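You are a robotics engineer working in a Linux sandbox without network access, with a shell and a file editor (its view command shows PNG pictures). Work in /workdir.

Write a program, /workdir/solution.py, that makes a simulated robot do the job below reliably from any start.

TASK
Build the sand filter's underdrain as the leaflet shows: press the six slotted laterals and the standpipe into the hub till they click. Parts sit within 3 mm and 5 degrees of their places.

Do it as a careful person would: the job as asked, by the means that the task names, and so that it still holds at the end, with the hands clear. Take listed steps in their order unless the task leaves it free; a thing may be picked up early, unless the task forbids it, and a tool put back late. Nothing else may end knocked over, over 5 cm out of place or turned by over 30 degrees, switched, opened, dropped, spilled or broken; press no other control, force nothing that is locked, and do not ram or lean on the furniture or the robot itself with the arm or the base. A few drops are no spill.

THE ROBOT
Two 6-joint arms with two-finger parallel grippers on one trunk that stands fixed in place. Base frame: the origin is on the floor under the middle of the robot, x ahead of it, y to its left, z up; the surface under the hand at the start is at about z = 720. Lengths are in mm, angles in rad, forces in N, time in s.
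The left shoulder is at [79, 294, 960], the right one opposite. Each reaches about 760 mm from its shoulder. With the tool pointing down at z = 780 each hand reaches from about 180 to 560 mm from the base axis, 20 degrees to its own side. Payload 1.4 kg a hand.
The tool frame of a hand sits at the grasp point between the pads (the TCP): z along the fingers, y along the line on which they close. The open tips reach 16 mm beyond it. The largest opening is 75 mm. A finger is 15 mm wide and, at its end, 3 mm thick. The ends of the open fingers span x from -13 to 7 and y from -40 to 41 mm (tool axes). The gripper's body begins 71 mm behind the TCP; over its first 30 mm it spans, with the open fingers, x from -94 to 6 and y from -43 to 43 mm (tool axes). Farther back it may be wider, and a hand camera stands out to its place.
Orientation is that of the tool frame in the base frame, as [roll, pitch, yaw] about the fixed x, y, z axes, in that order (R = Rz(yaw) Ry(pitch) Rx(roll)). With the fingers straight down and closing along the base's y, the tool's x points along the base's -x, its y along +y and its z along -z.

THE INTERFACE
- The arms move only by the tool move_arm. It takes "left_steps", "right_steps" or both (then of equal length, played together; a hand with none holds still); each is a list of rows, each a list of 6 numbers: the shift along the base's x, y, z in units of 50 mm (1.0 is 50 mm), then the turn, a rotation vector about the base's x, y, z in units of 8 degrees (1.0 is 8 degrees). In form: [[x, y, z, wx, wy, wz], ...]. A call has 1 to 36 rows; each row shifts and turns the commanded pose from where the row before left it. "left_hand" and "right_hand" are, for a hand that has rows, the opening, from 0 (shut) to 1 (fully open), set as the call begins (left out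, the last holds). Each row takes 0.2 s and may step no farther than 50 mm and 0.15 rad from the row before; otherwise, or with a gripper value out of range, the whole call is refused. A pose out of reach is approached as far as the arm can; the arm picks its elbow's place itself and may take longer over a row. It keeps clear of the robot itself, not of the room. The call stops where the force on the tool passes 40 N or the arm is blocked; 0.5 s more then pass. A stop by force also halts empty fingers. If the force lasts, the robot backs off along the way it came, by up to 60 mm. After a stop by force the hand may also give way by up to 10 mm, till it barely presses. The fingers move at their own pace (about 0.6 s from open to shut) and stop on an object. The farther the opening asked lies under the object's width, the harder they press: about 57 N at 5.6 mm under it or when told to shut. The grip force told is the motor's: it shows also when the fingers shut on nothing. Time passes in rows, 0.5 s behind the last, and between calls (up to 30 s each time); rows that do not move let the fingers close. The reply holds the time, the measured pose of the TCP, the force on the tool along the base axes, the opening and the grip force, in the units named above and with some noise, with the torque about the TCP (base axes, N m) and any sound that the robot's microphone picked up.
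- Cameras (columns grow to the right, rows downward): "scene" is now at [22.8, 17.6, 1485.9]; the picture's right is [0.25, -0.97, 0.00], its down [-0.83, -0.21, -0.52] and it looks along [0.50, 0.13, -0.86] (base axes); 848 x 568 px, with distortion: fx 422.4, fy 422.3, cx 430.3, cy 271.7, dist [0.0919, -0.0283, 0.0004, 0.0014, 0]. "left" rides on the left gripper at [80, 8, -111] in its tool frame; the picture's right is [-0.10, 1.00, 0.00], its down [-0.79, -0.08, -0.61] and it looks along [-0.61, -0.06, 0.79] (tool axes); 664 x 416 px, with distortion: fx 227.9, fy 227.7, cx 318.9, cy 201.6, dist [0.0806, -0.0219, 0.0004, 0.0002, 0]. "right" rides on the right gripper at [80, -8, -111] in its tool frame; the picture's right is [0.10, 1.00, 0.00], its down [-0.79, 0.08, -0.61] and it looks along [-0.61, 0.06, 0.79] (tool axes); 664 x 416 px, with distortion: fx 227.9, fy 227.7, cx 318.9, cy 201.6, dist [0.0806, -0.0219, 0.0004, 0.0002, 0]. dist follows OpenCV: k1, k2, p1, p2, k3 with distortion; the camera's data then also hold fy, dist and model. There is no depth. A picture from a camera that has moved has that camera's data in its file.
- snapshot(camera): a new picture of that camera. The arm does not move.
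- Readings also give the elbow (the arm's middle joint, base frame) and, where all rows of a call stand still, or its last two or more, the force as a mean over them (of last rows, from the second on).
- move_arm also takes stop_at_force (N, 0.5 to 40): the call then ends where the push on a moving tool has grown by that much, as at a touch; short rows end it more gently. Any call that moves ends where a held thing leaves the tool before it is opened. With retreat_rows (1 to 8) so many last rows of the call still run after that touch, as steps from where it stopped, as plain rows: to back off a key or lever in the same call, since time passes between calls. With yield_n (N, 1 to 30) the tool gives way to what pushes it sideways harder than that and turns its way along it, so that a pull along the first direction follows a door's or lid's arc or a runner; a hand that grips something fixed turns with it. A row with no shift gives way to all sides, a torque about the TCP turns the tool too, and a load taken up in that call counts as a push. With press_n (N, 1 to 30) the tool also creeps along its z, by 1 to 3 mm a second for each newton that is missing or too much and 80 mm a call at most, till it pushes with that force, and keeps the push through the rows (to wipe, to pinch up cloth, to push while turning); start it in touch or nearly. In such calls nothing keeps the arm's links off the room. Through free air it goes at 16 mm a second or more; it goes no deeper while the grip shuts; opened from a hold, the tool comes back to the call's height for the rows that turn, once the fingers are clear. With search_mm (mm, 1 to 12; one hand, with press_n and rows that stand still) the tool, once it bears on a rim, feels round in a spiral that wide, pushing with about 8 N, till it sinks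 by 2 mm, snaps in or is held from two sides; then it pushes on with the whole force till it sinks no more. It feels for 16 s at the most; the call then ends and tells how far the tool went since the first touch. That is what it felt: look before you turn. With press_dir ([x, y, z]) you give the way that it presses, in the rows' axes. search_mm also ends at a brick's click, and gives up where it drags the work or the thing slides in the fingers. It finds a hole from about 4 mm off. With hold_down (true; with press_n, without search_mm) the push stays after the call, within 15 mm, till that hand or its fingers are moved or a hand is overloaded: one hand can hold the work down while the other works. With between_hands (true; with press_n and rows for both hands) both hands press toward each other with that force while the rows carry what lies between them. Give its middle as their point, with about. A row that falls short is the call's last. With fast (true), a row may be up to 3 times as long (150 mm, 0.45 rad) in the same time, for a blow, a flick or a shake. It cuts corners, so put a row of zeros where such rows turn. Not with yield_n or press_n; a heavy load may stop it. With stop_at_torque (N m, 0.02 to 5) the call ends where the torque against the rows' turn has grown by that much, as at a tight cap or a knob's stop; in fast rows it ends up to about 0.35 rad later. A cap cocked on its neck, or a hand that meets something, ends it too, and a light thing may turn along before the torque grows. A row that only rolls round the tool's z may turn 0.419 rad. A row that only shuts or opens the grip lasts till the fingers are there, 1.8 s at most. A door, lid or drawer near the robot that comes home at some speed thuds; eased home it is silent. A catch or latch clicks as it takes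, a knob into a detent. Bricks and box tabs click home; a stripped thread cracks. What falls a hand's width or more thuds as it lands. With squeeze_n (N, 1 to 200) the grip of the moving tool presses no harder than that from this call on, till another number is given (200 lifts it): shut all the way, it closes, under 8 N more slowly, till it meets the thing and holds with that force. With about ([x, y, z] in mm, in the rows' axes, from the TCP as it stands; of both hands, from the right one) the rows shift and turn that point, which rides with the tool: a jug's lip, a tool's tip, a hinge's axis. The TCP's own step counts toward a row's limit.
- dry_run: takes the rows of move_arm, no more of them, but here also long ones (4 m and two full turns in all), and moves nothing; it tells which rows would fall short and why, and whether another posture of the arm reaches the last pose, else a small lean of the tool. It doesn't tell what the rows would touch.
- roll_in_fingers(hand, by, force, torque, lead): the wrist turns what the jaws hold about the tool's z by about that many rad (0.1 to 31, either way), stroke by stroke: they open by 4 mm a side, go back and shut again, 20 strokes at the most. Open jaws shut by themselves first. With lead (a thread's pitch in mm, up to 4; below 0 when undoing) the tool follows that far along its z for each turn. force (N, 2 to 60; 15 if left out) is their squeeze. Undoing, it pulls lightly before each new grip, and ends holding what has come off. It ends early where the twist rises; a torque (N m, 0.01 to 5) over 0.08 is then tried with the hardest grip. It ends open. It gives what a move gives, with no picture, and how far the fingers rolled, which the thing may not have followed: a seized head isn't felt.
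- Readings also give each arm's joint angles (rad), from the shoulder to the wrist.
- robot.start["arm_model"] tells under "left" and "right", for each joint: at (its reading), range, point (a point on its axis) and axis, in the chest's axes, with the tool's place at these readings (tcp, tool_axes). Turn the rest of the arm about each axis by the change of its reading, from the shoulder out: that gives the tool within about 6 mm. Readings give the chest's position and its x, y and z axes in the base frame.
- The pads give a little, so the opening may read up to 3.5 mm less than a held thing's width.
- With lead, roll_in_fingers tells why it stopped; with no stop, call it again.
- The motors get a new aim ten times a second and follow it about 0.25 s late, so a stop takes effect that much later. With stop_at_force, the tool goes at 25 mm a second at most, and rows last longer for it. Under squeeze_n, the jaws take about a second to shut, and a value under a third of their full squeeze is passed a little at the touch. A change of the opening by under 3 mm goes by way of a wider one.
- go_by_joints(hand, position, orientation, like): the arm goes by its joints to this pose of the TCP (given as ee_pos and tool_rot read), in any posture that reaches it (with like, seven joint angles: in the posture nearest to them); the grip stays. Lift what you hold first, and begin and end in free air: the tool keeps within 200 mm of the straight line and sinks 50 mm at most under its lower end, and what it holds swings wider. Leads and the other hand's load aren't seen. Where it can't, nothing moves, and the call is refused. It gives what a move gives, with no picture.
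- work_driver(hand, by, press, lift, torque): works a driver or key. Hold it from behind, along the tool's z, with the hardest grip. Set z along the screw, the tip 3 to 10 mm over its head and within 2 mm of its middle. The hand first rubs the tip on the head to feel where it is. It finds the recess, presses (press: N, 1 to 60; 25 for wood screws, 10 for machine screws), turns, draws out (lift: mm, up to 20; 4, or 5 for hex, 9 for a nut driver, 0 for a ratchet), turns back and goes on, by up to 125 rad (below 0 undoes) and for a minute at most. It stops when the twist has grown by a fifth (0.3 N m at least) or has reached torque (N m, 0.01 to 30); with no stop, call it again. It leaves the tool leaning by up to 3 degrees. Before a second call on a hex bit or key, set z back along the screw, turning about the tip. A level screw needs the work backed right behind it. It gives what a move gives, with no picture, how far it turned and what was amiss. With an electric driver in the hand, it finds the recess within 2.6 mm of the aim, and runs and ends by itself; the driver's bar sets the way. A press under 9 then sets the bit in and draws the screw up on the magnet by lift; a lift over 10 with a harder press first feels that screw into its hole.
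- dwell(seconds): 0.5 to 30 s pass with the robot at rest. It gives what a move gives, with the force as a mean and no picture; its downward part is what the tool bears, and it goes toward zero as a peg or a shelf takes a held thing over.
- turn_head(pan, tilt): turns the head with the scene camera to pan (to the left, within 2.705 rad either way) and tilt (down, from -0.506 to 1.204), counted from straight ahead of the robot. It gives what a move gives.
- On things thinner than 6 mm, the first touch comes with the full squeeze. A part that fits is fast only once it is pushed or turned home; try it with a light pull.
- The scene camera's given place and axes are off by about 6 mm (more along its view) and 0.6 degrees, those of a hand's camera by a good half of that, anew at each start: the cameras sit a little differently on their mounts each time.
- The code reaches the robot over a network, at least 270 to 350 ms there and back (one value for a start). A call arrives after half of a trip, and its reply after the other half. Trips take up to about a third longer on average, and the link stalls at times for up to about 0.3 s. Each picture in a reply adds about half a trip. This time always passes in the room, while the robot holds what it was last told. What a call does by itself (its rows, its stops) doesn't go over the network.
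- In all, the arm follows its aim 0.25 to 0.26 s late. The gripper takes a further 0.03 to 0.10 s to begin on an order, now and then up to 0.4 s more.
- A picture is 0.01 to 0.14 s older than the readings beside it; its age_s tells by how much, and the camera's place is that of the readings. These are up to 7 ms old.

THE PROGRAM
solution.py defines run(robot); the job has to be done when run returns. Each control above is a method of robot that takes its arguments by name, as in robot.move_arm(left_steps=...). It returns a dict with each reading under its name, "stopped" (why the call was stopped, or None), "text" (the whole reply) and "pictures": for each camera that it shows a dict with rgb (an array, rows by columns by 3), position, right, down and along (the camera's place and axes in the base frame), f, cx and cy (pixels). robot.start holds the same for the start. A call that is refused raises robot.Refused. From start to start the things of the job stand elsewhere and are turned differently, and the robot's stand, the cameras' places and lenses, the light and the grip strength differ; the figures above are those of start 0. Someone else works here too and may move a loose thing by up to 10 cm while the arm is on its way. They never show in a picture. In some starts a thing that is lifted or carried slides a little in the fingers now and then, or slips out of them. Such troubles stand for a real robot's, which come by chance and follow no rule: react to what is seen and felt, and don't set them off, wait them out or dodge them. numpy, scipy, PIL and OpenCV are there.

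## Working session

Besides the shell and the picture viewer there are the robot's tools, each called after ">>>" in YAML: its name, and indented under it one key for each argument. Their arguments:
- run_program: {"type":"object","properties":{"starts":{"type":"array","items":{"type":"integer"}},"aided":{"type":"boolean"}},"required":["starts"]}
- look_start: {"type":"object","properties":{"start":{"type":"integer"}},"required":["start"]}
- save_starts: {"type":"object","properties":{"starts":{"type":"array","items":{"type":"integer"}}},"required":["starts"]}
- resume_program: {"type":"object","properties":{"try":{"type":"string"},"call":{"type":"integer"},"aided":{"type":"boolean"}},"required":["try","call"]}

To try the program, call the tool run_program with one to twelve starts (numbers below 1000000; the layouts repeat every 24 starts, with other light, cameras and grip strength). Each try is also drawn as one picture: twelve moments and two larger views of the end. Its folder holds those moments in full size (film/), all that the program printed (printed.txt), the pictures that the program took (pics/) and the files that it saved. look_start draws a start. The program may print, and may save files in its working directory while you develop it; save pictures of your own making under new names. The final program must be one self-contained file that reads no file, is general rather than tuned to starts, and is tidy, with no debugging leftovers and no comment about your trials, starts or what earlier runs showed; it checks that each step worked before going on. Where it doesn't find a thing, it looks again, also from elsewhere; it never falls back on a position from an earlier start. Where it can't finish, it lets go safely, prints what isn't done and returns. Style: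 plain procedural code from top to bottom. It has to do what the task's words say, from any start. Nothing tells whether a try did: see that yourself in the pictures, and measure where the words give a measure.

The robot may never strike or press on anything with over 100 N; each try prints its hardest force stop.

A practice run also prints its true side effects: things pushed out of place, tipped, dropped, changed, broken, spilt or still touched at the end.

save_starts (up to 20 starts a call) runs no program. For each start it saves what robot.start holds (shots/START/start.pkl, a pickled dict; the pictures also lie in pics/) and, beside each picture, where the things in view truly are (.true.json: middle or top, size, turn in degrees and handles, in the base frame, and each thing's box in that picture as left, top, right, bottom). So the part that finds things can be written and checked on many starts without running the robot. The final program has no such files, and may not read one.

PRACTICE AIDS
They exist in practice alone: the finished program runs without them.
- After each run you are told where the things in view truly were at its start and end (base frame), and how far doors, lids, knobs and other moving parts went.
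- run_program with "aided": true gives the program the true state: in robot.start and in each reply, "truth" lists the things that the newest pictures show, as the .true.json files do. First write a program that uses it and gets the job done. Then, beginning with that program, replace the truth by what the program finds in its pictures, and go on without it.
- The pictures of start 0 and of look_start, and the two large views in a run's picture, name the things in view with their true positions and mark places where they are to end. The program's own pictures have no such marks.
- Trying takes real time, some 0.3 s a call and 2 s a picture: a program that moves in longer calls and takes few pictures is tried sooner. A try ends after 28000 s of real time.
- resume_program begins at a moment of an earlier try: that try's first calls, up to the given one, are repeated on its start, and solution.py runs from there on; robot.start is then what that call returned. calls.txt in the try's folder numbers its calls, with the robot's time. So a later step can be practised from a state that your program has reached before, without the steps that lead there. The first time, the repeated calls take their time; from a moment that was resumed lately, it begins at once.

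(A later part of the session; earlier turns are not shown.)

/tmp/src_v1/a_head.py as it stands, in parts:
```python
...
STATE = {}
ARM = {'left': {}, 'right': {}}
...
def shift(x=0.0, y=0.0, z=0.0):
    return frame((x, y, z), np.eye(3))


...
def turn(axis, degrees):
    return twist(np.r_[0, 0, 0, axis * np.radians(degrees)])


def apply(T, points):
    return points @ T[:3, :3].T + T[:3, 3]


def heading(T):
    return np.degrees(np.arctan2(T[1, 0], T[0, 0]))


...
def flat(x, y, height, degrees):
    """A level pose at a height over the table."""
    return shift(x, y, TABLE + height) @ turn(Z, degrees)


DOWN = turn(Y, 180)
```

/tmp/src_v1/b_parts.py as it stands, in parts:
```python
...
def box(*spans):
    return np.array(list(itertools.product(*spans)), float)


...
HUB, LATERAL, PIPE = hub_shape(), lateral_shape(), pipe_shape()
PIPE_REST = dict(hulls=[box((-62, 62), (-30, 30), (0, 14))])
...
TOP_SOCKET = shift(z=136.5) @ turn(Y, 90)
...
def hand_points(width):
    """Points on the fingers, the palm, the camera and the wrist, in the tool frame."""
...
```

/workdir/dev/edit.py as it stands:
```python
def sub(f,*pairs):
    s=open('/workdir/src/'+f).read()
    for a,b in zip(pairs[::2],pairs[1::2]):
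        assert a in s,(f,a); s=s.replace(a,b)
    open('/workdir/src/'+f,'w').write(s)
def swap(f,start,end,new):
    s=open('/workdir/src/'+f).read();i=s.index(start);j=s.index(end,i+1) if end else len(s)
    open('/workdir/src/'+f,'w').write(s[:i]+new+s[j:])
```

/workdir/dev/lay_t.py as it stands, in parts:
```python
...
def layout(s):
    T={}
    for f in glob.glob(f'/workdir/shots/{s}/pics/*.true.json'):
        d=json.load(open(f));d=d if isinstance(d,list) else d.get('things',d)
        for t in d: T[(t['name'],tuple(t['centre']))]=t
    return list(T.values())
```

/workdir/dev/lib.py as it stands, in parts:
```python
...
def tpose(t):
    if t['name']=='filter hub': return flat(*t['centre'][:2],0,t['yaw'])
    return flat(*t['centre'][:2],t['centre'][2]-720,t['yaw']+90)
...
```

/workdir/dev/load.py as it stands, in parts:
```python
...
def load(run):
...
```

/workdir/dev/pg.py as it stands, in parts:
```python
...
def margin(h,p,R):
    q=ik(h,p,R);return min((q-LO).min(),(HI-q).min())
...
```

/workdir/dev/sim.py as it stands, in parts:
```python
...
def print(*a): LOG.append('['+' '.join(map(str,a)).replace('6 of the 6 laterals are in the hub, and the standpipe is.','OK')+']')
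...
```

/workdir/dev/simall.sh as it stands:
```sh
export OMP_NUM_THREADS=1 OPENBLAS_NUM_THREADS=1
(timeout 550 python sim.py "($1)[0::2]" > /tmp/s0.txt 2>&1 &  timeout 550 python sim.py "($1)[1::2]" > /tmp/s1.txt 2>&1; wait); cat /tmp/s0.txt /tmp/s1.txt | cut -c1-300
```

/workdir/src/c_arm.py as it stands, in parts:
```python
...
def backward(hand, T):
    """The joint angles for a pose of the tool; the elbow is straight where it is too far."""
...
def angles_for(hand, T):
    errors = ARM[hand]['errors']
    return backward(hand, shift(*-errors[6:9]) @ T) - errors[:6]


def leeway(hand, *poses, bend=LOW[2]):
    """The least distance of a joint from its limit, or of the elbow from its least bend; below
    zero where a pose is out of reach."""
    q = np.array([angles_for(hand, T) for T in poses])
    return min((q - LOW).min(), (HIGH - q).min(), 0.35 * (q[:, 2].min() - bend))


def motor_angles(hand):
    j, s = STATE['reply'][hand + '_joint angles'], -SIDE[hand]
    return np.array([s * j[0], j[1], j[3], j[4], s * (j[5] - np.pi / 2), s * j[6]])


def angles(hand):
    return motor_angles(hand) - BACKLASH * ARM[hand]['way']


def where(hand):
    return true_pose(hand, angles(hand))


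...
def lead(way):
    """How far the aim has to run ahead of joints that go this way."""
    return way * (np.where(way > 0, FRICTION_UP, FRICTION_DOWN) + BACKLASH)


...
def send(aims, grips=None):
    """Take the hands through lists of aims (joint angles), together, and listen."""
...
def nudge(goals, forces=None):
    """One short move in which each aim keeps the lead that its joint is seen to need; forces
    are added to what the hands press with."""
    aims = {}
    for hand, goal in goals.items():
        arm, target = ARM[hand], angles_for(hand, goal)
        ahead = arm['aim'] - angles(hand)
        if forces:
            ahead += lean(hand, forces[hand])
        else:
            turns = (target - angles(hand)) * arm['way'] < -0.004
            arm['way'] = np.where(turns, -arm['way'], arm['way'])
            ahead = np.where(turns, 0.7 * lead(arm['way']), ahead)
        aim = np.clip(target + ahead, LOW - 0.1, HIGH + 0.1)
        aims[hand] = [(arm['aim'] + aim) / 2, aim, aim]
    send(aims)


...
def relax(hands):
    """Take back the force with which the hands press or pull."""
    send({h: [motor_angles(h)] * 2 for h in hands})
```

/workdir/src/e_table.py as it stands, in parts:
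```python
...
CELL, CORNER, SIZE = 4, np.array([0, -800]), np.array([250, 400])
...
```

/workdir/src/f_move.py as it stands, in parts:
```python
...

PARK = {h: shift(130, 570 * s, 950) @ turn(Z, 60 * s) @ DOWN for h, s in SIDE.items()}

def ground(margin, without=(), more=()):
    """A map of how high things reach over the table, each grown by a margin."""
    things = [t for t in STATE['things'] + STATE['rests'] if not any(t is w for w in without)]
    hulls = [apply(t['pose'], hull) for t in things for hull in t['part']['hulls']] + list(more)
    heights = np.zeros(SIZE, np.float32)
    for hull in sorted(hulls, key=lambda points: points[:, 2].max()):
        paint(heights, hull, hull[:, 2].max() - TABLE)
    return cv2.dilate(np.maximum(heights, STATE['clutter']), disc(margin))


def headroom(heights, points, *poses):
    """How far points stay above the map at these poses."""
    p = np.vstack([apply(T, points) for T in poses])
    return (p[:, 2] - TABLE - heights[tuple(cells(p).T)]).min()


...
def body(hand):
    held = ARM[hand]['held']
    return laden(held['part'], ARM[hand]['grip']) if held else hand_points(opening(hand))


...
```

```bash
cd /workdir/dev; cat > b10.py <<'E'
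exec(open('lib.py').read())
import re
D=pickle.load(open('../runs/018_start0/body.pkl','rb'))
hit=[];ok=[];oth=0
for T,t in D:
    m=re.search(r'row (\d+): ([^;)]*)',t)
    if m and 'body' in m[2]:
        k=int(m[1]);hit.append(shift(-10*(k-1))@T);ok.append(shift(-10*(k-2))@T)
    elif m:
        k=int(m[1]);oth+=1
        if k>1: ok.append(shift(-10*(k-2))@T)
        if oth<6: print(t[:300])
    else: ok.append(shift(-300)@T)
print(len(hit),len(ok),oth)
P=hand_points(75)
for T in sorted(hit,key=lambda T:T[1,3]):
    p=apply(T,P);i=p[:,0].argmin();q=backward('left',T)
    print(T[:3,3].round(),'minx pt',p[i].round(),P[i].round(),'q',q.round(2))
pickle.dump((hit,ok),open('/tmp/body2.pkl','wb'))
E
python b10.py | cut -c1-170
```

```text
left hand would fall short: row 26, 27, 28, 29, 30, 31 (row 26: joint 6 at its end (1 is at the shoulder); short by 5.0 mm and 0.0 rad; no clear posture reaches the last 
left hand would fall short: row 25, 26, 27, 28, 29, 30, 31 (row 25: joint 6 at its end (1 is at the shoulder); short by 6.0 mm and 0.0 rad; no clear posture reaches the l
left hand would fall short: row 26, 27, 28, 29, 30, 31 (row 26: joint 6 at its end (1 is at the shoulder); short by 8.0 mm and 0.0 rad; no clear posture reaches the last 
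left hand would fall short: row 23, 24, 25, 26, 27, 28, 29, 30, 31 (row 23: joint 6 at its end (1 is at the shoulder); short by 5.0 mm and 0.0 rad; no clear posture reach
left hand would fall short: row 27, 28, 29, 30, 31 (row 27: joint 6 at its end (1 is at the shoulder); short by 6.0 mm and 0.0 rad; no clear posture reaches the last pose
179 220 6
[ 160. -197.  867.] minx pt [   5. -200.  897.] [  94.  -22. -125.] q [-1.52  0.77  1.3   0.8  -0.72 -1.39]
[ 240. -190.  771.] minx pt [ 157. -226.  850.] [-92. -62. -45.] q [-1.2   0.82  1.63  0.09  0.19  0.53]
[ 210. -156.  844.] minx pt [ 123. -163.  925.] [-92. -62. -45.] q [-1.18  0.51  1.87  0.12  0.37  0.72]
[ 280. -147.  787.] minx pt [133. -62. 919.] [  10.  -45. -210.] q [-1.18  0.67  2.   -0.36 -0.29 -0.37]
[ 220. -146.  812.] minx pt [ 152. -198.  896.] [-92. -62. -45.] q [-1.2   0.61  1.78  0.2   0.15  0.35]
[ 240. -139.  773.] minx pt [138. -30. 927.] [  10.  -45. -210.] q [-1.17  0.65  2.02 -0.26 -0.03 -0.22]
[ 290. -136.  798.] minx pt [152. -80. 849.] [  94.  -22. -125.] q [-1.11  0.66  1.8   0.07 -0.21 -0.63]
[ 310. -117.  831.] minx pt [ 146. -185.  953.] [  10.  -45. -210.] q [-1.23  0.93  1.16  0.9  -0.8  -0.84]
[ 320. -116.  787.] minx pt [162. -84. 929.] [  10.   45. -210.] q [-1.17  0.84  1.5   0.51 -0.72 -1.2 ]
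[ 300. -107.  789.] minx pt [ 160. -123.  860.] [  94.   22. -125.] q [-1.09  0.77  1.53  0.63 -0.4  -1.44]
[ 220. -105.  741.] minx pt [154. -95. 790.] [  7. -62. -55.] q [-1.17  0.72  1.9   0.06  0.09  0.05]
[310. -94. 793.] minx pt [ 149. -129.  932.] [  10.  -45. -210.] q [-1.18  0.71  1.73  0.28 -0.69 -0.89]
[250. -90. 783.] minx pt [109. -28. 933.] [  10.  -45. -210.] q [-1.25  0.59  1.99  0.01 -0.35  0.01]
[200. -82. 871.] minx pt [  72.  -45. 1062.] [ -90.  -45. -210.] q [-1.35  0.22  2.19  0.03 -0.25  0.28]
[190. -77. 814.] minx pt [ 46. -93. 878.] [  94.  -22. -125.] q [-1.34  0.52  1.86  0.57 -0.48 -1.29]
[270. -72. 814.] minx pt [157. -77. 852.] [-92. -62. -45.] q [-1.15  0.6   1.73  0.6   0.01  1.27]
[270. -60. 840.] minx pt [149.  39. 858.] [  94.  -22. -125.] q [-0.96  0.28  2.41 -0.46  0.1  -0.38]
[260. -57. 822.] minx pt [149.  48. 865.] [  94.  -22. -125.] q [-0.99  0.33  2.27 -0.18  0.1  -0.29]
[190. -49. 859.] minx pt [ 79.  60. 888.] [  94.  -22. -125.] q [-1.18  0.07  2.48 -0.21 -0.03 -0.41]
[270. -47. 765.] minx pt [160. -59. 812.] [-92. -62. -45.] q [-1.06  0.53  2.18 -0.03  0.16  1.13]
[290. -45. 766.] minx pt [157. -19. 847.] [  94.   22. -125.] q [-0.94  0.57  2.05  0.12 -0.14 -1.13]
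[230. -31. 773.] minx pt [154. -45. 973.] [  10.  -45. -210.] q [-1.17  0.75  1.65  0.72 -0.15  0.05]
[230. -24. 752.] minx pt [145.  26. 847.] [ 94. -22. -97.] q [-0.92  0.67  1.95  0.34  0.26 -0.48]
[290. -23. 748.] minx pt [160.   1. 833.] [  94.  -22. -125.] q [-0.99  0.69  1.88  0.31 -0.23 -0.57]
[220. -15. 798.] minx pt [ 86.  26. 871.] [  94.  -22. -125.] q [-1.24  0.5   1.97  0.49 -0.43 -0.55]
[180.  -9. 865.] minx pt [ 20.  61. 990.] [  10.   45. -210.] q [-1.45  0.09  2.33  0.4  -0.76 -1.55]
[180.  -4. 847.] minx pt [ 88.  26. 944.] [ 94. -22. -97.] q [-1.02  0.28  2.08  0.58  0.17 -0.75]
[190.  -3. 884.] minx pt [  43.    7. 1040.] [  10.  -45. -210.] q [-1.39  0.24  2.    0.67 -0.51 -0.23]
[180.  -0. 874.] minx pt [ 50.  70. 929.] [  94.  -22. -125.] q [-1.27 -0.01  2.32  0.33 -0.29 -0.58]
[210.  13. 853.] minx pt [ 100.   96. 1018.] [  10.  -45. -210.] q [-1.18  0.04  2.38  0.18 -0.14  0.18]
[190.  21. 811.] minx pt [ 50.  20. 884.] [  94.  -22. -125.] q [-1.2   0.15  2.42  0.22 -0.35 -1.11]
[190.  25. 884.] minx pt [  97.   31. 1077.] [  10.  -45. -210.] q [-1.28  0.29  1.9   0.89 -0.23  0.22]
[180.  25. 876.] minx pt [ 65. -19. 975.] [  94.   22. -125.] q [-1.15  0.07  2.16  0.82 -0.24 -1.81]
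[300.  30. 776.] minx pt [158.  44. 843.] [  94.  -22. -125.] q [-0.82  0.37  2.39 -0.18 -0.13 -0.73]
[260.  30. 746.] minx pt [161.  53. 867.] [  94.  -22. -125.] q [-0.73  0.56  2.23  0.1   0.23 -0.74]
[280.  36. 773.] minx pt [154.  39. 868.] [  94.  -22. -125.] q [-0.84  0.44  2.19  0.22 -0.1  -0.73]
[180.  39. 787.] minx pt [ 69.  55. 898.] [  94.   22. -125.] q [-1.07  0.34  2.25  0.47 -0.11 -1.13]
[300.  41. 817.] minx pt [143.   1. 958.] [  10.   45. -210.] q [-1.07  0.48  1.98  0.69 -0.77 -1.67]
[310.  43. 805.] minx pt [142.  22. 938.] [  10.   45. -210.] q [-1.06  0.47  2.1   0.44 -0.82 -1.44]
[240.  45. 740.] minx pt [142.  93. 854.] [  94.  -22. -125.] q [-0.99  0.63  2.04  0.41 -0.11 -0.21]
[290.  45. 798.] minx pt [152.  96. 855.] [  94.  -22. -125.] q [-0.93  0.3   2.33  0.04 -0.27 -0.29]
[210.  48. 822.] minx pt [125. -38. 924.] [  94.   22. -125.] q [-1.    0.32  2.1   0.85 -0.19 -1.94]
[270.  53. 748.] minx pt [163.   7. 854.] [  94.   22. -125.] q [-0.78  0.41  2.55 -0.17 -0.1  -1.77]
[270.  55. 742.] minx pt [155.  -3. 834.] [  94.   22. -125.] q [-0.86  0.46  2.37  0.11 -0.26 -1.68]
[190.  57. 848.] minx pt [ 88.  93. 963.] [  94.  -22. -125.] q [-1.09  0.28  2.05  0.8  -0.13 -0.42]
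[190.  60. 850.] minx pt [ 60. 127. 908.] [  94.  -22. -125.] q [-1.1  -0.18  2.6   0.18 -0.17 -0.51]
[210.  64. 812.] minx pt [157.  89. 872.] [  7. -62. -55.] q [-0.88  0.22  2.3   0.44  0.36  0.62]
[250.  68. 780.] minx pt [125. 185. 910.] [  10.  -45. -210.] q [-0.8   0.26  2.88 -0.87  0.16  0.07]
[200.  70. 830.] minx pt [140.  -8. 899.] [-92. -62. -45.] q [-0.99  0.22  2.2   0.65  0.22  0.64]
[290.  74. 822.] minx pt [116.  81. 947.] [  10.  -45. -210.] q [-1.04  0.17  2.51 -0.13 -0.54 -0.04]
[290.  76. 760.] minx pt [155. 129. 823.] [  94.  -22. -125.] q [-0.75  0.35  2.52 -0.27 -0.04 -0.3 ]
[260.  82. 754.] minx pt [148. 156. 838.] [  94.  -22. -125.] q [-0.8   0.36  2.45 -0.05  0.03 -0.1 ]
[240.  83. 766.] minx pt [158.  53. 848.] [-92. -62. -45.] q [-0.75  0.32  2.45  0.18  0.46  1.19]
[250.  91. 778.] minx pt [155.  52. 840.] [-92. -62. -45.] q [-0.85  0.28  2.39  0.31  0.22  1.18]
[170.  98. 857.] minx pt [ 19. 104. 902.] [  94.   22. -125.] q [-1.36 -0.04  2.41  0.75 -0.64 -1.41]
[210. 101. 843.] minx pt [122.  36. 893.] [-92. -62. -45.] q [-1.03  0.22  2.16  0.83  0.05  0.91]
[170. 102. 928.] minx pt [ 65. 212. 970.] [  94.  -22. -125.] q [-0.87 -0.68  2.61  0.51  0.22 -0.17]
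[210. 103. 812.] minx pt [138.  70. 902.] [-92. -62. -45.] q [-0.72  0.07  2.5   0.41  0.52  1.13]
[210. 122. 817.] minx pt [150. 138. 873.] [  7. -62. -55.] q [-0.6  -0.09  2.68  0.17  0.49  0.44]
[230. 126. 815.] minx pt [ 134.  151. 1026.] [ -90.  -45. -210.] q [-0.78 -0.21  2.82 -0.04  0.2   0.69]
[220. 138. 845.] minx pt [ 77. 185. 999.] [  10.  -45. -210.] q [-0.97 -0.4   2.79  0.15 -0.23  0.06]
[190. 139. 845.] minx pt [103. 217. 916.] [ 94. -22. -97.] q [-0.57 -0.17  2.59  0.47  0.4   0.01]
[200. 145. 844.] minx pt [140. 132. 901.] [  7. -62. -55.] q [-0.87  0.05  2.34  0.73  0.05  0.33]
[190. 146. 784.] minx pt [ 98.  67. 885.] [  94.   22. -125.] q [-0.88  0.4   2.26  0.83 -0.27 -1.46]
[190. 149. 875.] minx pt [  66.  152. 1050.] [  10.  -45. -210.] q [-1.15 -0.26  2.51  0.67 -0.34  0.03]
[300. 156. 830.] minx pt [130. 128. 959.] [  10.   45. -210.] q [-0.82 -0.01  2.61  0.19 -0.72 -1.48]
[230. 159. 803.] minx pt [107. 123. 975.] [  10.  -45. -210.] q [-1.    0.13  2.52  0.34 -0.4   0.03]
[270. 164. 756.] minx pt [150. 236. 829.] [  94.  -22. -125.] q [-0.43  0.23  2.71 -0.23  0.24  0.08]
[230. 168. 834.] minx pt [ 114.  227. 1006.] [  10.  -45. -210.] q [-0.81 -0.34  2.76  0.26 -0.05  0.57]
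[260. 172. 838.] minx pt [124.  87. 981.] [  10.   45. -210.] q [-0.92  0.1   2.4   0.8  -0.73 -1.97]
[200. 173. 856.] minx pt [104.  84. 944.] [  94.   22. -125.] q [-0.8  -0.18  2.48  0.9  -0.33 -1.73]
[150. 174. 881.] minx pt [ 82. 312. 915.] [  94.  -22. -125.] q [-0.38 -0.83  2.81  0.74  0.67  0.58]
[210. 174. 828.] minx pt [139. 305. 881.] [  94.  -22. -125.] q [-0.34 -0.26  2.76  0.33  0.57  0.63]
[300. 180. 783.] minx pt [156. 197. 942.] [  10.   45. -210.] q [-0.52  0.08  2.75 -0.17 -0.33 -1.11]
[190. 186. 868.] minx pt [  37.  211. 1017.] [  10.   45. -210.] q [-1.   -0.76  2.81  0.73 -0.54 -1.54]
[220. 197. 745.] minx pt [155. 213. 794.] [  7. -62. -55.] q [-0.41  0.17  2.84 -0.11  0.39  0.89]
[210. 198. 853.] minx pt [  79.  198. 1023.] [  10.   45. -210.] q [-0.69 -0.6   2.78  0.65 -0.36 -1.58]
[240. 206. 918.] minx pt [113. 294. 948.] [  94.  -22. -125.] q [-0.05 -0.67  2.65  0.61  0.62  0.34]
[240. 206. 832.] minx pt [ 91. 140. 972.] [  10.   45. -210.] q [-0.86 -0.25  2.74  0.57 -0.69 -2.04]
[240. 208. 745.] minx pt [114. 186. 918.] [  10.  -45. -210.] q [-0.85  0.31  2.76 -0.14 -0.36  0.41]
[190. 209. 807.] minx pt [ 88. 221. 928.] [  94.  -22. -125.] q [-0.65 -0.    2.58  0.55 -0.09 -0.2 ]
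[270. 211. 741.] minx pt [160. 119. 807.] [  94.   22. -125.] q [-0.66  0.58  2.26  0.57 -0.6  -1.3 ]
[230. 212. 801.] minx pt [ 98. 240. 883.] [  94.   22. -125.] q [-0.4  -0.22  2.81  0.18 -0.02 -0.46]
[200. 212. 817.] minx pt [155. 264. 863.] [  7. -62. -55.] q [0.02 0.17 2.55 0.85 0.81 1.78]
[150. 213. 890.] minx pt [ 86. 153. 971.] [-92. -62. -45.] q [-0.6  -0.47  2.53  1.1   0.36  1.16]
[240. 214. 821.] minx pt [107. 286. 974.] [  10.  -45. -210.] q [-0.46 -0.54  2.98  0.11  0.15  0.72]
[280. 217. 777.] minx pt [132. 129. 906.] [  10.   45. -210.] q [-0.79  0.28  2.59  0.29 -0.86 -1.61]
[190. 219. 821.] minx pt [ 58. 200. 905.] [  94.   22. -125.] q [-0.67 -0.38  2.78  0.54 -0.31 -0.93]
[210. 220. 760.] minx pt [152. 198. 815.] [  7.  62. -55.] q [-0.56  0.27  2.56  0.61 -0.3  -2.05]
[200. 222. 845.] minx pt [105. 144. 944.] [  94.   22. -125.] q [-0.51 -0.27  2.59  0.81 -0.26 -1.33]
[290. 222. 762.] minx pt [162. 247. 851.] [  94.   22. -125.] q [-0.02  0.27  2.66 -0.1   0.34 -0.45]
[210. 223. 770.] minx pt [157. 205. 832.] [  7.  62. -55.] q [-0.44  0.23  2.55  0.65 -0.21 -1.93]
[230. 225. 866.] minx pt [122. 284. 964.] [  94.  -22. -125.] q [-0.11 -0.24  2.53  0.69  0.39  0.21]
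[300. 228. 760.] minx pt [160. 222. 832.] [  94.   22. -125.] q [-0.5   0.27  2.6  -0.02 -0.43 -0.46]
[280. 232. 768.] minx pt [144. 213. 934.] [  10.  -45. -210.] q [-0.5   0.1   2.83 -0.26 -0.21  0.3 ]
[150. 233. 890.] minx pt [ 92. 243. 949.] [  7. -62. -55.] q [-0.4  -0.61  2.59  1.07  0.35  0.87]
[180. 234. 923.] minx pt [ 112.  197. 1014.] [-92. -62. -45.] q [-0.01 -0.53  2.47  1.3   0.64  1.73]
[200. 235. 838.] minx pt [124. 143. 942.] [  94.   22. -125.] q [-0.42 -0.18  2.57  0.84 -0.24 -1.36]
[220. 237. 776.] minx pt [156. 276. 813.] [  7. -62. -55.] q [0.08 0.05 2.81 0.32 0.71 1.63]
[310. 253. 783.] minx pt [160. 257. 834.] [  94.   22. -125.] q [-0.43  0.11  2.75 -0.22 -0.45 -0.28]
[250. 253. 916.] minx pt [104. 257. 976.] [  94.  -22. -125.] q [-0.61 -0.49  2.51  0.76 -0.46 -0.07]
[220. 257. 834.] minx pt [ 131.  303. 1024.] [  10.  -45. -210.] q [-0.34 -0.47  2.78  0.56  0.15  0.98]
[180. 258. 900.] minx pt [  44.  349. 1040.] [  10.  -45. -210.] q [ 0.36 -1.04  2.75  1.1   0.73  1.13]
[310. 262. 806.] minx pt [165. 297. 857.] [  94.   22. -125.] q [ 0.13 -0.01  2.74 -0.11  0.39 -0.16]
[260. 262. 773.] minx pt [154. 139. 914.] [  10.   45. -210.] q [-0.64  0.34  2.54  0.5  -0.81 -1.68]
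[200. 272. 924.] minx pt [ 104.  230. 1132.] [ -90.  -45. -210.] q [-0.34 -0.77  2.53  1.11  0.12  1.28]
[200. 278. 865.] minx pt [133. 314. 901.] [  7. -62. -55.] q [ 0.32 -0.42  2.65  1.04  0.63  1.91]
[190. 280. 911.] minx pt [  75.  317. 1013.] [  94.  -22. -125.] q [-0.76 -0.57  2.56  1.04 -0.42  0.2 ]
[230. 281. 822.] minx pt [132. 397. 974.] [  10.  -45. -210.] q [ 0.3  -0.33  2.82  0.56  0.66  1.64]
[250. 284. 810.] minx pt [ 120.  304. 1002.] [ -90.  -45. -210.] q [ 0.17 -0.4   2.93  0.33  0.54  1.83]
[230. 284. 778.] minx pt [159. 260. 979.] [  10.   45. -210.] q [ 0.09 -0.1   2.85  0.26 -0.07 -1.4 ]
[190. 284. 875.] minx pt [  57.  291. 1043.] [  10.  -45. -210.] q [-0.51 -0.99  2.81  0.87 -0.14  0.65]
[220. 287. 846.] minx pt [ 78. 322. 906.] [  94.  -22. -125.] q [-0.1  -0.78  2.88  0.52  0.08  0.35]
[260. 290. 769.] minx pt [127. 373. 786.] [  94.  -22. -125.] q [0.54 0.29 2.77 0.01 0.93 0.99]
[190. 294. 887.] minx pt [ 44. 340. 925.] [  94.  -22. -125.] q [ 0.72 -0.7   2.73  1.    0.77  0.92]
[230. 296. 814.] minx pt [125. 371. 986.] [  10.  -45. -210.] q [ 0.15 -0.44  2.88  0.45  0.43  1.43]
[230. 300. 823.] minx pt [119. 220. 989.] [  10.   45. -210.] q [-0.26 -0.45  2.85  0.51 -0.52 -1.41]
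[210. 301. 777.] minx pt [156. 359. 867.] [-92.  62. -45.] q [-0.18  0.13  2.64  0.64 -0.41 -1.85]
[210. 305. 796.] minx pt [138. 232. 886.] [ 94.  22. -97.] q [ 0.13 -0.06  2.69  0.5  -0.1  -0.81]
[200. 306. 919.] minx pt [  90.  295. 1104.] [  10.  -45. -210.] q [-0.41 -0.77  2.58  1.06 -0.16  0.91]
[230. 312. 827.] minx pt [127. 297. 946.] [  94.   22. -125.] q [-0.14 -0.05  2.54  0.62 -0.26 -0.19]
[220. 312. 900.] minx pt [ 90. 248. 962.] [  94.   22. -125.] q [ 0.02 -0.8   2.66  0.81 -0.21 -0.62]
[160. 313. 875.] minx pt [ 48. 225. 943.] [  94.   22. -125.] q [-0.48 -0.59  2.69  1.1  -0.58 -1.1 ]
[170. 322. 871.] minx pt [120. 298. 933.] [  7.  62. -55.] q [ 0.05 -0.34  2.55  1.13 -0.35 -1.5 ]
[220. 323. 847.] minx pt [ 109.  391. 1018.] [  10.  -45. -210.] q [ 0.3  -0.66  2.82  0.74  0.41  1.73]
[280. 323. 756.] minx pt [150. 358. 838.] [  94.  -22. -125.] q [ 0.14  0.16  2.74 -0.08  0.19  0.55]
[250. 327. 840.] minx pt [ 99. 321. 885.] [  94.  -22. -125.] q [ 0.5  -0.52  2.88  0.27  0.49  0.32]
[160. 328. 918.] minx pt [ 22. 351. 992.] [  94.  -22. -125.] q [ 0.64 -0.83  2.56  1.2   0.41  0.84]
[200. 334. 841.] minx pt [140. 342. 898.] [  7.  62. -55.] q [ 0.34 -0.27  2.62  0.77 -0.12 -0.89]
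[260. 339. 750.] minx pt [127. 411. 902.] [  10.  -45. -210.] q [ 0.6   0.27  2.79 -0.08  0.73  1.18]
[250. 345. 853.] minx pt [ 85. 407. 977.] [  10.   45. -210.] q [ 0.7  -0.58  2.9   0.25  0.58  0.09]
[240. 346. 835.] minx pt [112. 313. 921.] [  94.   22. -125.] q [ 0.   -0.3   2.7   0.43 -0.32 -0.16]
[200. 347. 806.] minx pt [106. 301. 894.] [ 94.  22. -97.] q [ 0.09 -0.07  2.67  0.52 -0.3  -0.33]
[180. 349. 902.] minx pt [ 102.  400. 1096.] [  10.  -45. -210.] q [ 0.5  -0.57  2.52  1.2   0.34  1.63]
[190. 349. 857.] minx pt [ 51. 376. 927.] [  94.  -22. -125.] q [ 0.34 -0.88  2.84  0.75  0.17  0.8 ]
[200. 350. 845.] minx pt [121. 444. 944.] [  94.  -22. -125.] q [ 0.36 -0.27  2.6   0.85  0.27  1.33]
[270. 354. 763.] minx pt [155. 274. 836.] [  94.   22. -125.] q [ 0.24  0.07  2.83 -0.16 -0.16 -0.56]
[150. 357. 896.] minx pt [ 30. 373. 997.] [  94.  -22. -125.] q [ 0.72 -0.55  2.54  1.13  0.3   0.87]
[190. 364. 831.] minx pt [123. 435. 927.] [ 94. -22. -97.] q [ 0.31 -0.07  2.54  0.84  0.11  1.17]
[240. 367. 785.] minx pt [114. 397. 979.] [ -90.   45. -210.] q [ 0.5  -0.27  3.02 -0.08 -0.06 -1.07]
[260. 369. 828.] minx pt [143. 247. 961.] [  10.   45. -210.] q [-0.11 -0.27  2.85  0.16 -0.78 -0.95]
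[200. 373. 852.] minx pt [145. 476. 922.] [ 94. -22. -97.] q [0.51 0.06 2.35 1.09 0.29 1.56]
[240. 375. 801.] minx pt [132. 329. 981.] [  10.   45. -210.] q [ 0.51 -0.26  2.86  0.15 -0.05 -0.8 ]
[200. 377. 861.] minx pt [114. 427. 928.] [-92.  62. -45.] q [ 0.4  -0.54  2.68  0.82 -0.35 -1.4 ]
[180. 383. 912.] minx pt [  78.  266. 1061.] [  10.   45. -210.] q [ 0.12 -0.95  2.69  0.97 -0.61 -0.89]
[210. 384. 851.] minx pt [  80.  341. 1016.] [  10.  -45. -210.] q [ 0.33 -0.79  2.89  0.56  0.05  1.14]
[210. 386. 757.] minx pt [152. 461. 830.] [-92.  62. -45.] q [ 0.52  0.3   2.54  0.47 -0.25 -1.2 ]
[170. 392. 851.] minx pt [ 61. 416. 963.] [  94.   22. -125.] q [ 0.78 -0.16  2.51  0.85  0.21  0.57]
[310. 392. 814.] minx pt [163. 372. 869.] [  94.   22. -125.] q [ 0.18 -0.08  2.75 -0.15 -0.23  0.16]
[220. 396. 843.] minx pt [120. 333. 948.] [  94.   22. -125.] q [ 0.66 -0.2   2.56  0.59  0.08 -0.21]
[200. 398. 815.] minx pt [150. 480. 888.] [-92.  62. -45.] q [ 0.57  0.03  2.51  0.7  -0.26 -1.01]
[190. 403. 884.] minx pt [ 99. 279. 922.] [  94.   22. -125.] q [ 0.07 -0.57  2.71  0.75 -0.76 -0.69]
[250. 403. 743.] minx pt [151. 344. 924.] [  10.   45. -210.] q [ 0.47  0.2   2.86 -0.32 -0.18 -0.6 ]
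[160. 406. 832.] minx pt [ 42. 421. 936.] [  94.   22. -125.] q [ 0.92 -0.15  2.59  0.73  0.25  0.65]
[250. 409. 790.] minx pt [151. 422. 857.] [-92.  62. -45.] q [ 0.16 -0.03  2.84  0.11 -0.71 -1.77]
[190. 412. 795.] minx pt [ 90. 481. 896.] [  94.  -22. -125.] q [0.8  0.27 2.39 0.79 0.34 1.26]
[190. 417. 755.] minx pt [ 61. 426. 845.] [  94.  -22. -125.] q [0.95 0.26 2.62 0.31 0.44 0.95]
[200. 418. 858.] minx pt [  50.  452. 1008.] [  10.  -45. -210.] q [ 1.1  -0.31  2.63  0.83  0.68  1.86]
[220. 418. 829.] minx pt [156. 375. 862.] [  7.  62. -55.] q [ 0.15 -0.22  2.78  0.39 -0.82 -1.28]
[240. 420. 787.] minx pt [103. 476. 943.] [  10.  -45. -210.] q [0.89 0.09 2.65 0.39 0.64 1.81]
[300. 425. 800.] minx pt [156. 380. 847.] [  94.   22. -125.] q [ 0.43 -0.01  2.77 -0.25 -0.06  0.06]
[200. 435. 844.] minx pt [ 94. 327. 997.] [  10.   45. -210.] q [ 0.6  -0.69  2.93  0.26 -0.31 -0.45]
[210. 436. 890.] minx pt [  72.  444. 1055.] [  10.   45. -210.] q [ 0.99 -0.45  2.57  0.62  0.38  0.23]
[210. 440. 754.] minx pt [152. 449. 814.] [  7. -62. -55.] q [0.75 0.4  2.39 0.66 0.23 2.03]
[230. 444. 749.] minx pt [ 78. 473. 899.] [  10.  -45. -210.] q [1.04 0.3  2.7  0.08 0.69 1.66]
[170. 448. 863.] minx pt [ 23. 432. 918.] [  94.   22. -125.] q [ 0.94 -0.93  2.92  0.48  0.21  0.86]
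[200. 450. 852.] minx pt [121. 471. 940.] [-92.  62. -45.] q [ 0.49 -0.32  2.66  0.58 -0.65 -1.34]
[220. 455. 748.] minx pt [149. 492. 838.] [-92.  62. -45.] q [ 0.47  0.25  2.91 -0.45 -0.61 -1.02]
[160. 457. 855.] minx pt [ 77. 315. 993.] [  10.   45. -210.] q [ 0.71 -0.9   2.98  0.34 -0.43 -0.39]
[240. 460. 768.] minx pt [ 78. 493. 906.] [  10.  -45. -210.] q [1.05 0.2  2.74 0.09 0.69 2.05]
[170. 462. 875.] minx pt [ 40. 418. 955.] [  94.  -22. -125.] q [ 0.78 -0.62  2.73  0.57 -0.01  0.93]
[160. 465. 769.] minx pt [ 83. 394. 857.] [ 94.  22. -97.] q [ 0.87  0.17  2.63  0.22 -0.16  0.07]
[200. 468. 830.] minx pt [123. 490. 919.] [-92.  62. -45.] q [ 0.58 -0.17  2.67  0.41 -0.62 -1.25]
[200. 478. 845.] minx pt [113. 486. 927.] [-92.  62. -45.] q [ 0.62 -0.25  2.67  0.44 -0.63 -1.34]
[200. 492. 741.] minx pt [ 98. 560. 841.] [  94.  -22. -125.] q [0.92 0.29 2.66 0.09 0.22 1.83]
[180. 499. 754.] minx pt [116. 486. 806.] [  7.  62. -55.] q [ 1.09  0.34  2.47  0.22 -0.03 -0.48]
[170. 499. 824.] minx pt [ 22. 478. 875.] [  94.   22. -125.] q [ 1.25 -0.23  2.75  0.2   0.46  0.92]
[170. 513. 790.] minx pt [ 70. 468. 996.] [ -90.   45. -210.] q [ 1.15 -0.08  2.88 -0.23 -0.09 -0.67]
[200. 519. 755.] minx pt [145. 486. 809.] [  7.  62. -55.] q [ 0.62  0.38  2.77 -0.5  -0.71 -0.39]
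```

```bash
cd /workdir/dev; cat > b11.py <<'E'
exec(open('lib.py').read())
hit,ok=pickle.load(open('/tmp/body2.pkl','rb'))
P=hand_points(75)
def flag(T,x0,y1,y2,z2):
    p=apply(T,P);return ((p[:,0]<x0)&((abs(p[:,1])<y1)|((abs(p[:,1])<y2)&(p[:,2]<z2)))).any()
for a in [(166,400,510,900),(166,400,510,940),(166,430,510,960),(166,450,520,960),(170,440,520,980)]:
    miss=[T for T in hit if not flag(T,*a)]
    print(a,len(miss),'park',flag(PARK['left'],*a))
    if len(miss)<6:
        for T in miss: print('   ',T[:3,3],backward('left',T))
print(apply(PARK['left'],P).min(0),apply(PARK['left'],P).max(0),backward('left',PARK['left']))
E
python b11.py | cut -c1-170
```

```text
(166, 400, 510, 900) 0 park False
(166, 400, 510, 940) 0 park False
(166, 430, 510, 960) 0 park False
(166, 450, 520, 960) 0 park False
(170, 440, 520, 980) 0 park False
[ 63.95 477.59 934.  ] [ 230.13  680.92 1160.  ] [1.28 0.19 1.73 1.22 0.   0.23]
```

```bash
cd /workdir/dev; cat > /tmp/e.py <<'E'
exec(open('edit.py').read())
sub('f_move.py',"""PARK = {h:""","""ROBOT = [box((0, 178), (-400, 400), [2000]), box((0, 178), (-510, 510), [900])]
PARK = {h:""",
"for hull in t['part']['hulls']] + list(more)","for hull in t['part']['hulls']] + ROBOT + list(more)",
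'''"""A map of how high things reach over the table, each grown by a margin."""''','''"""A map of how high the things and the robot's body reach over the table, grown by a margin."""''')
E
python /tmp/e.py; cat a5.py; bash simall.sh "list(range(24))"
```

```text
exec(open('lib.py').read())
np.set_printoptions(precision=1,suppress=True,linewidth=200)
tiles=[]
for run,ns in (('014_start0',[123,200]),('011_start0',[133,151,223,374,397,460,900])):
  L=pickle.load(open(f'../runs/{run}/log.pkl','rb'))
  for a in L['looks']:
    if a['cam']!='scene' or a['n'] not in ns: continue
    v=develop(a['pic']);mark_wood(v);hub=find(v,HUB,1,.33)[0]['pose']
    T=a['truth'];T=T['things'] if isinstance(T,dict) else T
    th=[t for t in T if t['name']=='filter hub'][0];off=np.r_[hub[:2,3]-th['centre'][:2],0]
    for k in range(6):
        seat=hub@SOCKETS[k]
        d=min((apply(inv(seat),np.array(t['centre'])+off) for t in T if t['name']=='slotted lateral'),key=norm)
        fits=[fit([v],LATERAL,seat@shift(-b),(8,4,3,1,3,5)) for b in range(0,41,10)]
        if norm(d)<50 or max(f[1] for f in fits)>.35: print(run[:3],a['n'],k,'true',d,' '.join(f"{(inv(seat)@p)[:3,3]}{q:.2f}" for p,q in fits))
0  5 1626 call165 hub>420,60 calr130 pair1.6 hub>420,60 pair1.7 hub>420,60 pair1.7 r,-15,g0,210 PIPE1.9 [Trouble: the right hand has no clear way] [Trouble: the right hand has no clear way] [Trouble: the right hand has no clear way] [Trouble: the right hand has no clear way] [Trouble: the right hand
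2  3 1529 call166 calr139 pair1.6 hub>400,40 pair1.9 hub>400,40 pair1.8 r,-45,g0,210 PIPE2.0 [Trouble: the right hand has no clear way] [Trouble: the right hand has no clear way] [Trouble: the right hand has no clear way] [Trouble: the right hand has no clear way] [Trouble: the right hand has no cle
4  29 1357 call205 calr55 pair0.7 hub>460,40 pair1.5 hub>460,40 pair1.5 [Trouble: there is no way to fit the standpipe] [Trouble: there is no way to fit the standpipe]
6  6 1694 call132 hub>480,40 calr118 pair1.4 hub>480,40 pair1.4 hub>480,40 pair1.4 r,-45,g0,0 PIPE2.1 [OK]
8  7 1608 call158 hub>420,100 calr113 pair1.5 hub>400,40 pair1.9 hub>400,40 pair1.8 r,-15,g0,30 PIPE2.0 [Trouble: the right hand has no clear way] [Trouble: the right hand has no clear way] [Trouble: the right hand has no clear way] [Trouble: the right hand has no clear way] [Trouble: the right hand
10  5 1707 call122 hub>460,80 calr104 pair1.4 hub>440,40 pair1.6 hub>440,40 pair1.6 r,-25,g3,220 PIPE1.7 [OK]
12  7 1602 call166 hub>420,120 calr91 pair1.4 hub>400,40 pair1.8 hub>400,40 pair1.8 r,-20,g0,0 PIPE2.3 [Trouble: the right hand has no clear way] [Trouble: the right hand has no clear way] [Trouble: the right hand has no clear way] [Trouble: the right hand has no clear way] [Trouble: the right hand 
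14  5 1693 call158 hub>440,40 calr134 pair1.6 hub>440,40 pair1.6 hub>440,40 pair1.6 r,-35,g0,210 PIPE2.0 [OK]
16  3 1553 call181 calr93 pair1.4 hub>420,40 pair1.7 hub>420,40 pair1.7 r,-15,g0,150 PIPE2.0 [Trouble: the right hand has no clear way] [Trouble: the right hand has no clear way] [Trouble: the right hand has no clear way] [Trouble: the right hand has no clear way] [Trouble: the right hand has no cle
18  4 1498 call181 calr120 pair1.2 hub>400,40 pair1.8 hub>400,40 pair1.8 r,-45,g0,210 PIPE2.0 [Trouble: the right hand has no clear way] [Trouble: the right hand has no clear way] [Trouble: the right hand has no clear way] [Trouble: the right hand has no clear way] [Trouble: the right hand has no cl
20  12 1739 call160 hub>400,80 calr104 pair1.7 hub>400,40 pair1.8 lat>450,-240 hub>400,40 pair1.8 r,-10,g0,210 PIPE2.0 [Trouble: the right hand has no clear way] [Trouble: the right hand has no clear way] [Trouble: the right hand has no clear way] [Trouble: the right hand has no clear way] [Trouble:
22  4 1511 call137 calr125 pair1.8 hub>400,20 pair1.9 hub>400,20 pair1.9 r,-35,g0,30 PIPE2.1 [Trouble: the right hand has no clear way] [Trouble: the right hand has no clear way] [Trouble: the right hand has no clear way] [Trouble: the right hand has no clear way] [Trouble: the right hand has no cle
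1  5 1595 call121 calr179 pair1.6 hub>400,20 pair1.9 hub>400,20 pair1.9 r,-40,g2,180 PIPE2.2 [OK]
3  13 1799 call124 hub>420,40 calr133 pair1.7 hub>420,40 pair1.7 lat>390,330 hub>400,40 pair1.7 r,-10,g0,150 PIPE2.0 [Trouble: the right hand has no clear way] [Trouble: the right hand has no clear way] [Trouble: the right hand has no clear way] [Trouble: the right hand has no clear way] [Trouble: t
5  6 1645 call198 hub>400,100 calr94 pair1.7 hub>400,40 pair1.8 hub>400,40 pair1.8 r,-5,g0,30 PIPE2.0 [Trouble: the right hand has no clear way] [Trouble: the right hand has no clear way] [Trouble: the right hand has no clear way] [Trouble: the right hand has no clear way] [Trouble: the right hand h
7  4 1518 call191 calr117 pair1.6 hub>400,40 pair1.8 hub>400,40 pair1.8 r,-15,g0,210 PIPE2.0 [Trouble: the right hand has no clear way] [Trouble: the right hand has no clear way] [Trouble: the right hand has no clear way] [Trouble: the right hand has no clear way] [Trouble: the right hand has no cle
9  9 1698 call198 hub>460,140 calr75 pair1.0 hub>420,60 pair1.7 hub>400,40 pair1.7 r,20,g3,0 PIPE2.0 [OK]
11  10 1629 call154 hub>400,20 calr129 pair1.9 hub>400,20 pair1.9 hub>400,20 pair1.9 r,-20,g0,30 PIPE2.1 [Trouble: the right hand has no clear way] [Trouble: the right hand has no clear way] [Trouble: the right hand has no clear way] [Trouble: the right hand has no clear way] [Trouble: the right han
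13  3 1599 call161 calr135 pair1.6 hub>440,40 pair1.6 hub>440,40 pair1.6 r,-35,g0,90 PIPE2.0 [OK]
15  13 1753 call126 hub>400,40 calr121 pair1.8 hub>400,40 pair1.8 lat>420,-240 hub>400,40 pair1.8 r,-15,g0,150 PIPE2.0 [Trouble: the right hand has no clear way] [Trouble: the right hand has no clear way] [Trouble: the right hand has no clear way] [Trouble: the right hand has no clear way] [Trouble:
17  7 1781 call90 hub>420,40 calr135 pair1.7 hub>400,100 pair1.7 lat>420,-210 hub>360,60 pair2.0 r,0,g4,150 PIPE1.4 [OK]
19  4 1515 call150 calr71 pair1.0 hub>420,20 pair1.8 hub>420,20 pair1.8 r,-45,g2,90 PIPE2.2 [Trouble: the right hand has no clear way] [Trouble: the right hand has no clear way] [Trouble: the right hand has no clear way] [Trouble: the right hand has no clear way] [Trouble: the right hand has no clea
21  4 1564 call144 calr91 pair1.2 hub>400,40 pair1.8 hub>400,40 pair1.8 r,-5,g0,90 PIPE2.0 [Trouble: the right hand has no clear way] [Trouble: the right hand has no clear way] [Trouble: the right hand has no clear way] [Trouble: the right hand has no clear way] [Trouble: the right hand has no clear
23  4 1532 call179 calr110 pair1.1 hub>400,40 pair1.8 hub>400,40 pair1.8 r,-15,g0,90 PIPE2.0 [Trouble: the right hand has no clear way] [Trouble: the right hand has no clear way] [Trouble: the right hand has no clear way] [Trouble: the right hand has no clear way] [Trouble: the right hand has no cle
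```

```bash
cd /workdir/dev; cat > b12.py <<'E'
exec(open('lib.py').read())
hit,ok=pickle.load(open('/tmp/body2.pkl','rb'))
P=hand_points(75)
for nm,Q in (('hand',P[:-8]),('wrist',P[-8:])):
    p=np.vstack([apply(T,Q) for T in ok]);print(nm)
    for z in range(780,1100,30):
        print(z,[int(p[m,0].min()) if (m:=(abs(p[:,2]-z)<15)&(abs(p[:,1]-y)<40)).any() else None for y in range(-160,561,80)])
def flag(T,x0,z0,x1):
    p=apply(T,P);return (((p[:,0]<x0)&(abs(p[:,1])<510)&(p[:,2]<z0))|((p[:,0]<x1)&(abs(p[:,1])<400))).any()
for a in [(166,880,140),(166,900,140),(166,900,120),(166,920,120),(166,940,120),(166,940,100)]:
    miss=[T for T in hit if not flag(T,*a)]
    print(a,len(miss),[(backward('left',T)[[0,2]].round(1).tolist(),int(T[2,3])) for T in miss][:12])
E
python b12.py | cut -c1-400
```

```text
hand
780 [190, 163, 158, 165, 154, 164, 149, 136, 100, 100]
810 [176, 158, 150, 167, 162, 165, 161, 79, 80, 94]
840 [170, 70, 108, 74, 158, 150, 110, 70, 31, 36]
870 [35, 56, 33, 45, 83, 76, 101, 43, 21, 43]
900 [16, 13, 35, 28, 31, 76, 68, 11, 4, 32]
930 [-3, -6, 57, 24, 13, 57, 54, -4, -2, 52]
960 [19, -4, 42, 14, 25, 74, 43, 2, 16, 35]
990 [79, 23, 35, 17, 52, 86, 32, 38, 42, 25]
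1020 [190, 84, 70, 56, 52, 122, 84, 125, 105, 132]
1050 [67, 90, 125, 154, 145, 143, 201, 149, 141, None]
1080 [None, None, None, 143, None, None, None, None, None, None]
wrist
780 [None, None, None, None, None, None, None, None, None, None]
810 [None, None, None, None, None, None, None, None, None, None]
840 [None, None, None, 271, None, None, 180, 221, 122, 227]
870 [None, 147, 193, 181, 148, 175, 170, 164, 124, 156]
900 [198, 172, 176, 166, 134, 198, 153, 119, 87, 68]
930 [159, 117, 118, 128, 124, 143, 152, 103, 80, 131]
960 [66, 105, 87, 72, 79, 82, 97, 63, 19, 48]
990 [174, 28, 31, 20, 87, 101, 66, 26, 29, 88]
1020 [43, -13, 38, 44, 64, 47, 79, 55, 1, 106]
1050 [0, 25, -6, -18, 38, 75, 53, 56, -11, 59]
1080 [14, 0, 54, 69, 37, 86, 98, 15, 27, 49]
(166, 880, 140) 0 []
(166, 900, 140) 0 []
(166, 900, 120) 2 [([-0.1, 2.5], 827), ([-0.1, 2.5], 865)]
(166, 920, 120) 1 [([-0.1, 2.5], 865)]
(166, 940, 120) 0 []
(166, 940, 100) 1 [([-0.6, 2.5], 916)]
```

```bash
cd /workdir/dev; cat > b13.py <<'E'
exec(open('lib.py').read())
hit,ok=pickle.load(open('/tmp/body2.pkl','rb'))
P=hand_points(75)
def flag(T,z0,y0,x1):
    p=apply(T,P);return (((p[:,0]<166)&(abs(p[:,1])<510)&(p[:,2]<z0))|((p[:,0]<140)&(abs(p[:,1])<400)&(abs(p[:,1])>y0))|((p[:,0]<x1)&(abs(p[:,1])<400))).any()
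for a in [(880,180,90),(880,140,90),(900,180,90),(870,180,100)]:
    miss=[T for T in hit if not flag(T,*a)]
    print(a,len(miss),[(backward('left',T)[[0,2]].round(1).tolist(),T[:3,3].round().tolist()) for T in miss][:12])
E
python b13.py | cut -c1-600
```

```text
(880, 180, 90) 0 []
(880, 140, 90) 0 []
(900, 180, 90) 0 []
(870, 180, 100) 0 []
```

```bash
cd /workdir/dev; cat > /tmp/e.py <<'E'
exec(open('edit.py').read())
sub('f_move.py',"""ROBOT = [box((0, 178), (-400, 400), [2000]), box((0, 178), (-510, 510), [900])]
""","""ROBOT = [box((0, 178), (-510, 510), [885]), box((0, 100), (-400, 400), [2000]),
         box((0, 150), (180, 400), [2000]), box((0, 150), (-180, -400), [2000])]
""")
sub('c_arm.py',"""            turns = (target - angles(hand)) * arm['way'] < -0.004
            arm['way'] = np.where(turns, -arm['way'], arm['way'])
            ahead = np.where(turns, 0.7 * lead(arm['way']), ahead)
""","""            way = np.where(abs(target - angles(hand)) > 0.004, np.sign(target - angles(hand)), arm['way'])
            ahead += 0.75 * (lead(way) - lead(arm['way']))
            arm['way'] = way
""","""    send({h: [motor_angles(h)] * 2 for h in hands})""","""    send({h: [motor_angles(h)] * 2 for h in hands})
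    for hand in hands:
        ARM[hand]['way'] = np.zeros(6)""")
E
python /tmp/e.py
cat > pg3.py <<'E'
exec(open('lib.py').read())
import lay_t
STATE.update(things=[],clutter=np.zeros(SIZE,np.float32))
for s in range(24):
    T=lay_t.layout(s);t=[t for t in T if t['name']=='standpipe'][0];thing=dict(part=PIPE,pose=tpose(t))
    STATE['rests']=[dict(part=PIPE_REST,pose=shift(z=-28)@thing['pose'])]
    H=ground(8);pts=hand_points(PIPE['span']);res=[]
    for h in ARM:
      for flip,pitch in [(180,p) for p in (-10,-5,0,15,25,35)]+[(0,30),(0,45)]:
        grip=shift(-86) @ turn(Y, -pitch) @ turn(Z, flip) @ DOWN @ shift(z=-8)
        seat=max(leeway(h,S,shift(z=45)@S) for S in [flat(420,40,0,a)@TOP_SOCKET@grip for a in range(0,360,10)] if headroom(H,pts,S,S@shift(z=-45))>0)
        for spin in range(-65,66,5):
            poses=[thing['pose']@turn(X,spin)@grip@shift(z=-b) for b in (0,40,85)]
            r=leeway(h,*poses);hr=headroom(H,pts,*poses)
            if r>0 and seat>0.05: res.append((round(r,2),h[0],flip,pitch,spin,round(hr),round(seat,2),round(angles_for(h,poses[0])[2],2)))
    a=[r for r in res if abs(r[4])<=45 and r[5]>-2];b=[r for r in res if r[5]>-12]
    print(s,thing['pose'][:2,3].round(),round(heading(thing['pose'])),max(a,default=None),max(b,default=None))
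E
python pg3.py | sed 's/np.float64//g'
```

```text
0 [ 628. -153.] 87 ((0.41), 'r', 180, 25, -45, -1, (0.57), (1.64)) ((0.41), 'r', 180, 25, -45, -1, (0.57), (1.64))
1 [ 641. -351.] 105 ((0.23), 'r', 180, 0, -45, 2, (0.3), (1.07)) ((0.33), 'r', 180, 0, -65, -1, (0.3), (1.35))
2 [ 659. -161.] 112 ((0.25), 'r', 180, 0, -45, 2, (0.3), (1.13)) ((0.35), 'r', 180, 0, -65, -1, (0.3), (1.41))
3 [ 536. -358.] 88 ((0.56), 'r', 180, 0, -45, 2, (0.3), (2.02)) ((0.56), 'r', 180, 0, -45, 2, (0.3), (2.02))
4 [ 744. -179.] 109 None ((0.09), 'r', 180, 0, -65, -1, (0.3), (0.67))
5 [ 615. -160.] 80 ((0.5), 'r', 0, 30, -40, 2, (0.27), (1.88)) ((0.5), 'r', 0, 30, -40, 2, (0.27), (1.88))
6 [ 766. -239.] 79 ((0.16), 'r', 180, 0, -45, 2, (0.3), (0.87)) ((0.29), 'r', 180, 0, -65, -1, (0.3), (1.24))
7 [638. -79.] 90 ((0.44), 'r', 0, 30, -45, 0, (0.27), (1.67)) ((0.45), 'r', 0, 30, -50, -1, (0.27), (1.74))
8 [ 651. -140.] 81 ((0.46), 'r', 0, 30, -45, 0, (0.27), (1.74)) ((0.49), 'r', 0, 30, -55, -1, (0.27), (1.85))
9 [ 561. -139.] 67 ((0.58), 'r', 0, 45, -25, 6, (0.22), (2.13)) ((0.58), 'r', 0, 45, -25, 6, (0.22), (2.13))
10 [ 652. -196.] 62 ((0.54), 'r', 0, 45, -45, 0, (0.22), (1.97)) ((0.54), 'r', 0, 45, -45, 0, (0.22), (1.97))
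11 [ 606. -203.] 101 ((0.45), 'r', 180, 0, -45, 2, (0.3), (1.71)) ((0.51), 'r', 180, 0, -60, -1, (0.3), (1.87))
12 [610. -56.] 101 ((0.4), 'r', 180, 15, -45, 1, (0.62), (1.56)) ((0.42), 'r', 180, 15, -50, 0, (0.62), (1.63))
13 [ 702. -156.] 91 ((0.29), 'r', 180, 0, -45, 2, (0.3), (1.26)) ((0.37), 'r', 180, 0, -60, -1, (0.3), (1.49))
14 [ 738. -149.] 79 ((0.27), 'r', 0, 30, -45, 0, (0.27), (1.19)) ((0.36), 'r', 0, 30, -65, -9, (0.27), (1.44))
15 [ 581. -220.] 100 ((0.5), 'r', 180, 0, -45, 2, (0.3), (1.85)) ((0.54), 'r', 180, 0, -55, 0, (0.3), (1.96))
16 [ 646. -325.] 73 ((0.41), 'r', 180, 15, -40, 2, (0.62), (1.6)) ((0.44), 'r', 180, 25, -55, -8, (0.57), (1.68))
17 [559. -17.] 74 ((0.56), 'r', 0, 45, -30, 0, (0.22), (2.02)) ((0.56), 'r', 0, 45, -30, 0, (0.22), (2.02))
18 [ 720. -188.] 96 ((0.2), 'r', 180, 0, -45, 2, (0.3), (0.98)) ((0.31), 'r', 180, 0, -65, -1, (0.3), (1.31))
19 [ 702. -256.] 107 ((0.07), 'r', 180, 0, -45, 2, (0.3), (0.63)) ((0.23), 'r', 180, 0, -65, -1, (0.3), (1.09))
20 [ 553. -226.] 97 ((0.56), 'r', 180, 0, -45, 2, (0.3), (2.03)) ((0.56), 'r', 180, 0, -45, 2, (0.3), (2.03))
21 [ 607. -142.] 86 ((0.41), 'r', 0, 30, -30, 5, (0.27), (1.66)) ((0.41), 'r', 0, 30, -30, 5, (0.27), (1.66))
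22 [ 592. -306.] 106 ((0.39), 'r', 180, 0, -45, 2, (0.3), (1.53)) ((0.46), 'r', 180, 0, -65, -1, (0.3), (1.72))
23 [ 578. -265.] 95 ((0.51), 'r', 180, 0, -45, 2, (0.3), (1.89)) ((0.55), 'r', 180, 0, -55, 0, (0.3), (2.0))
```

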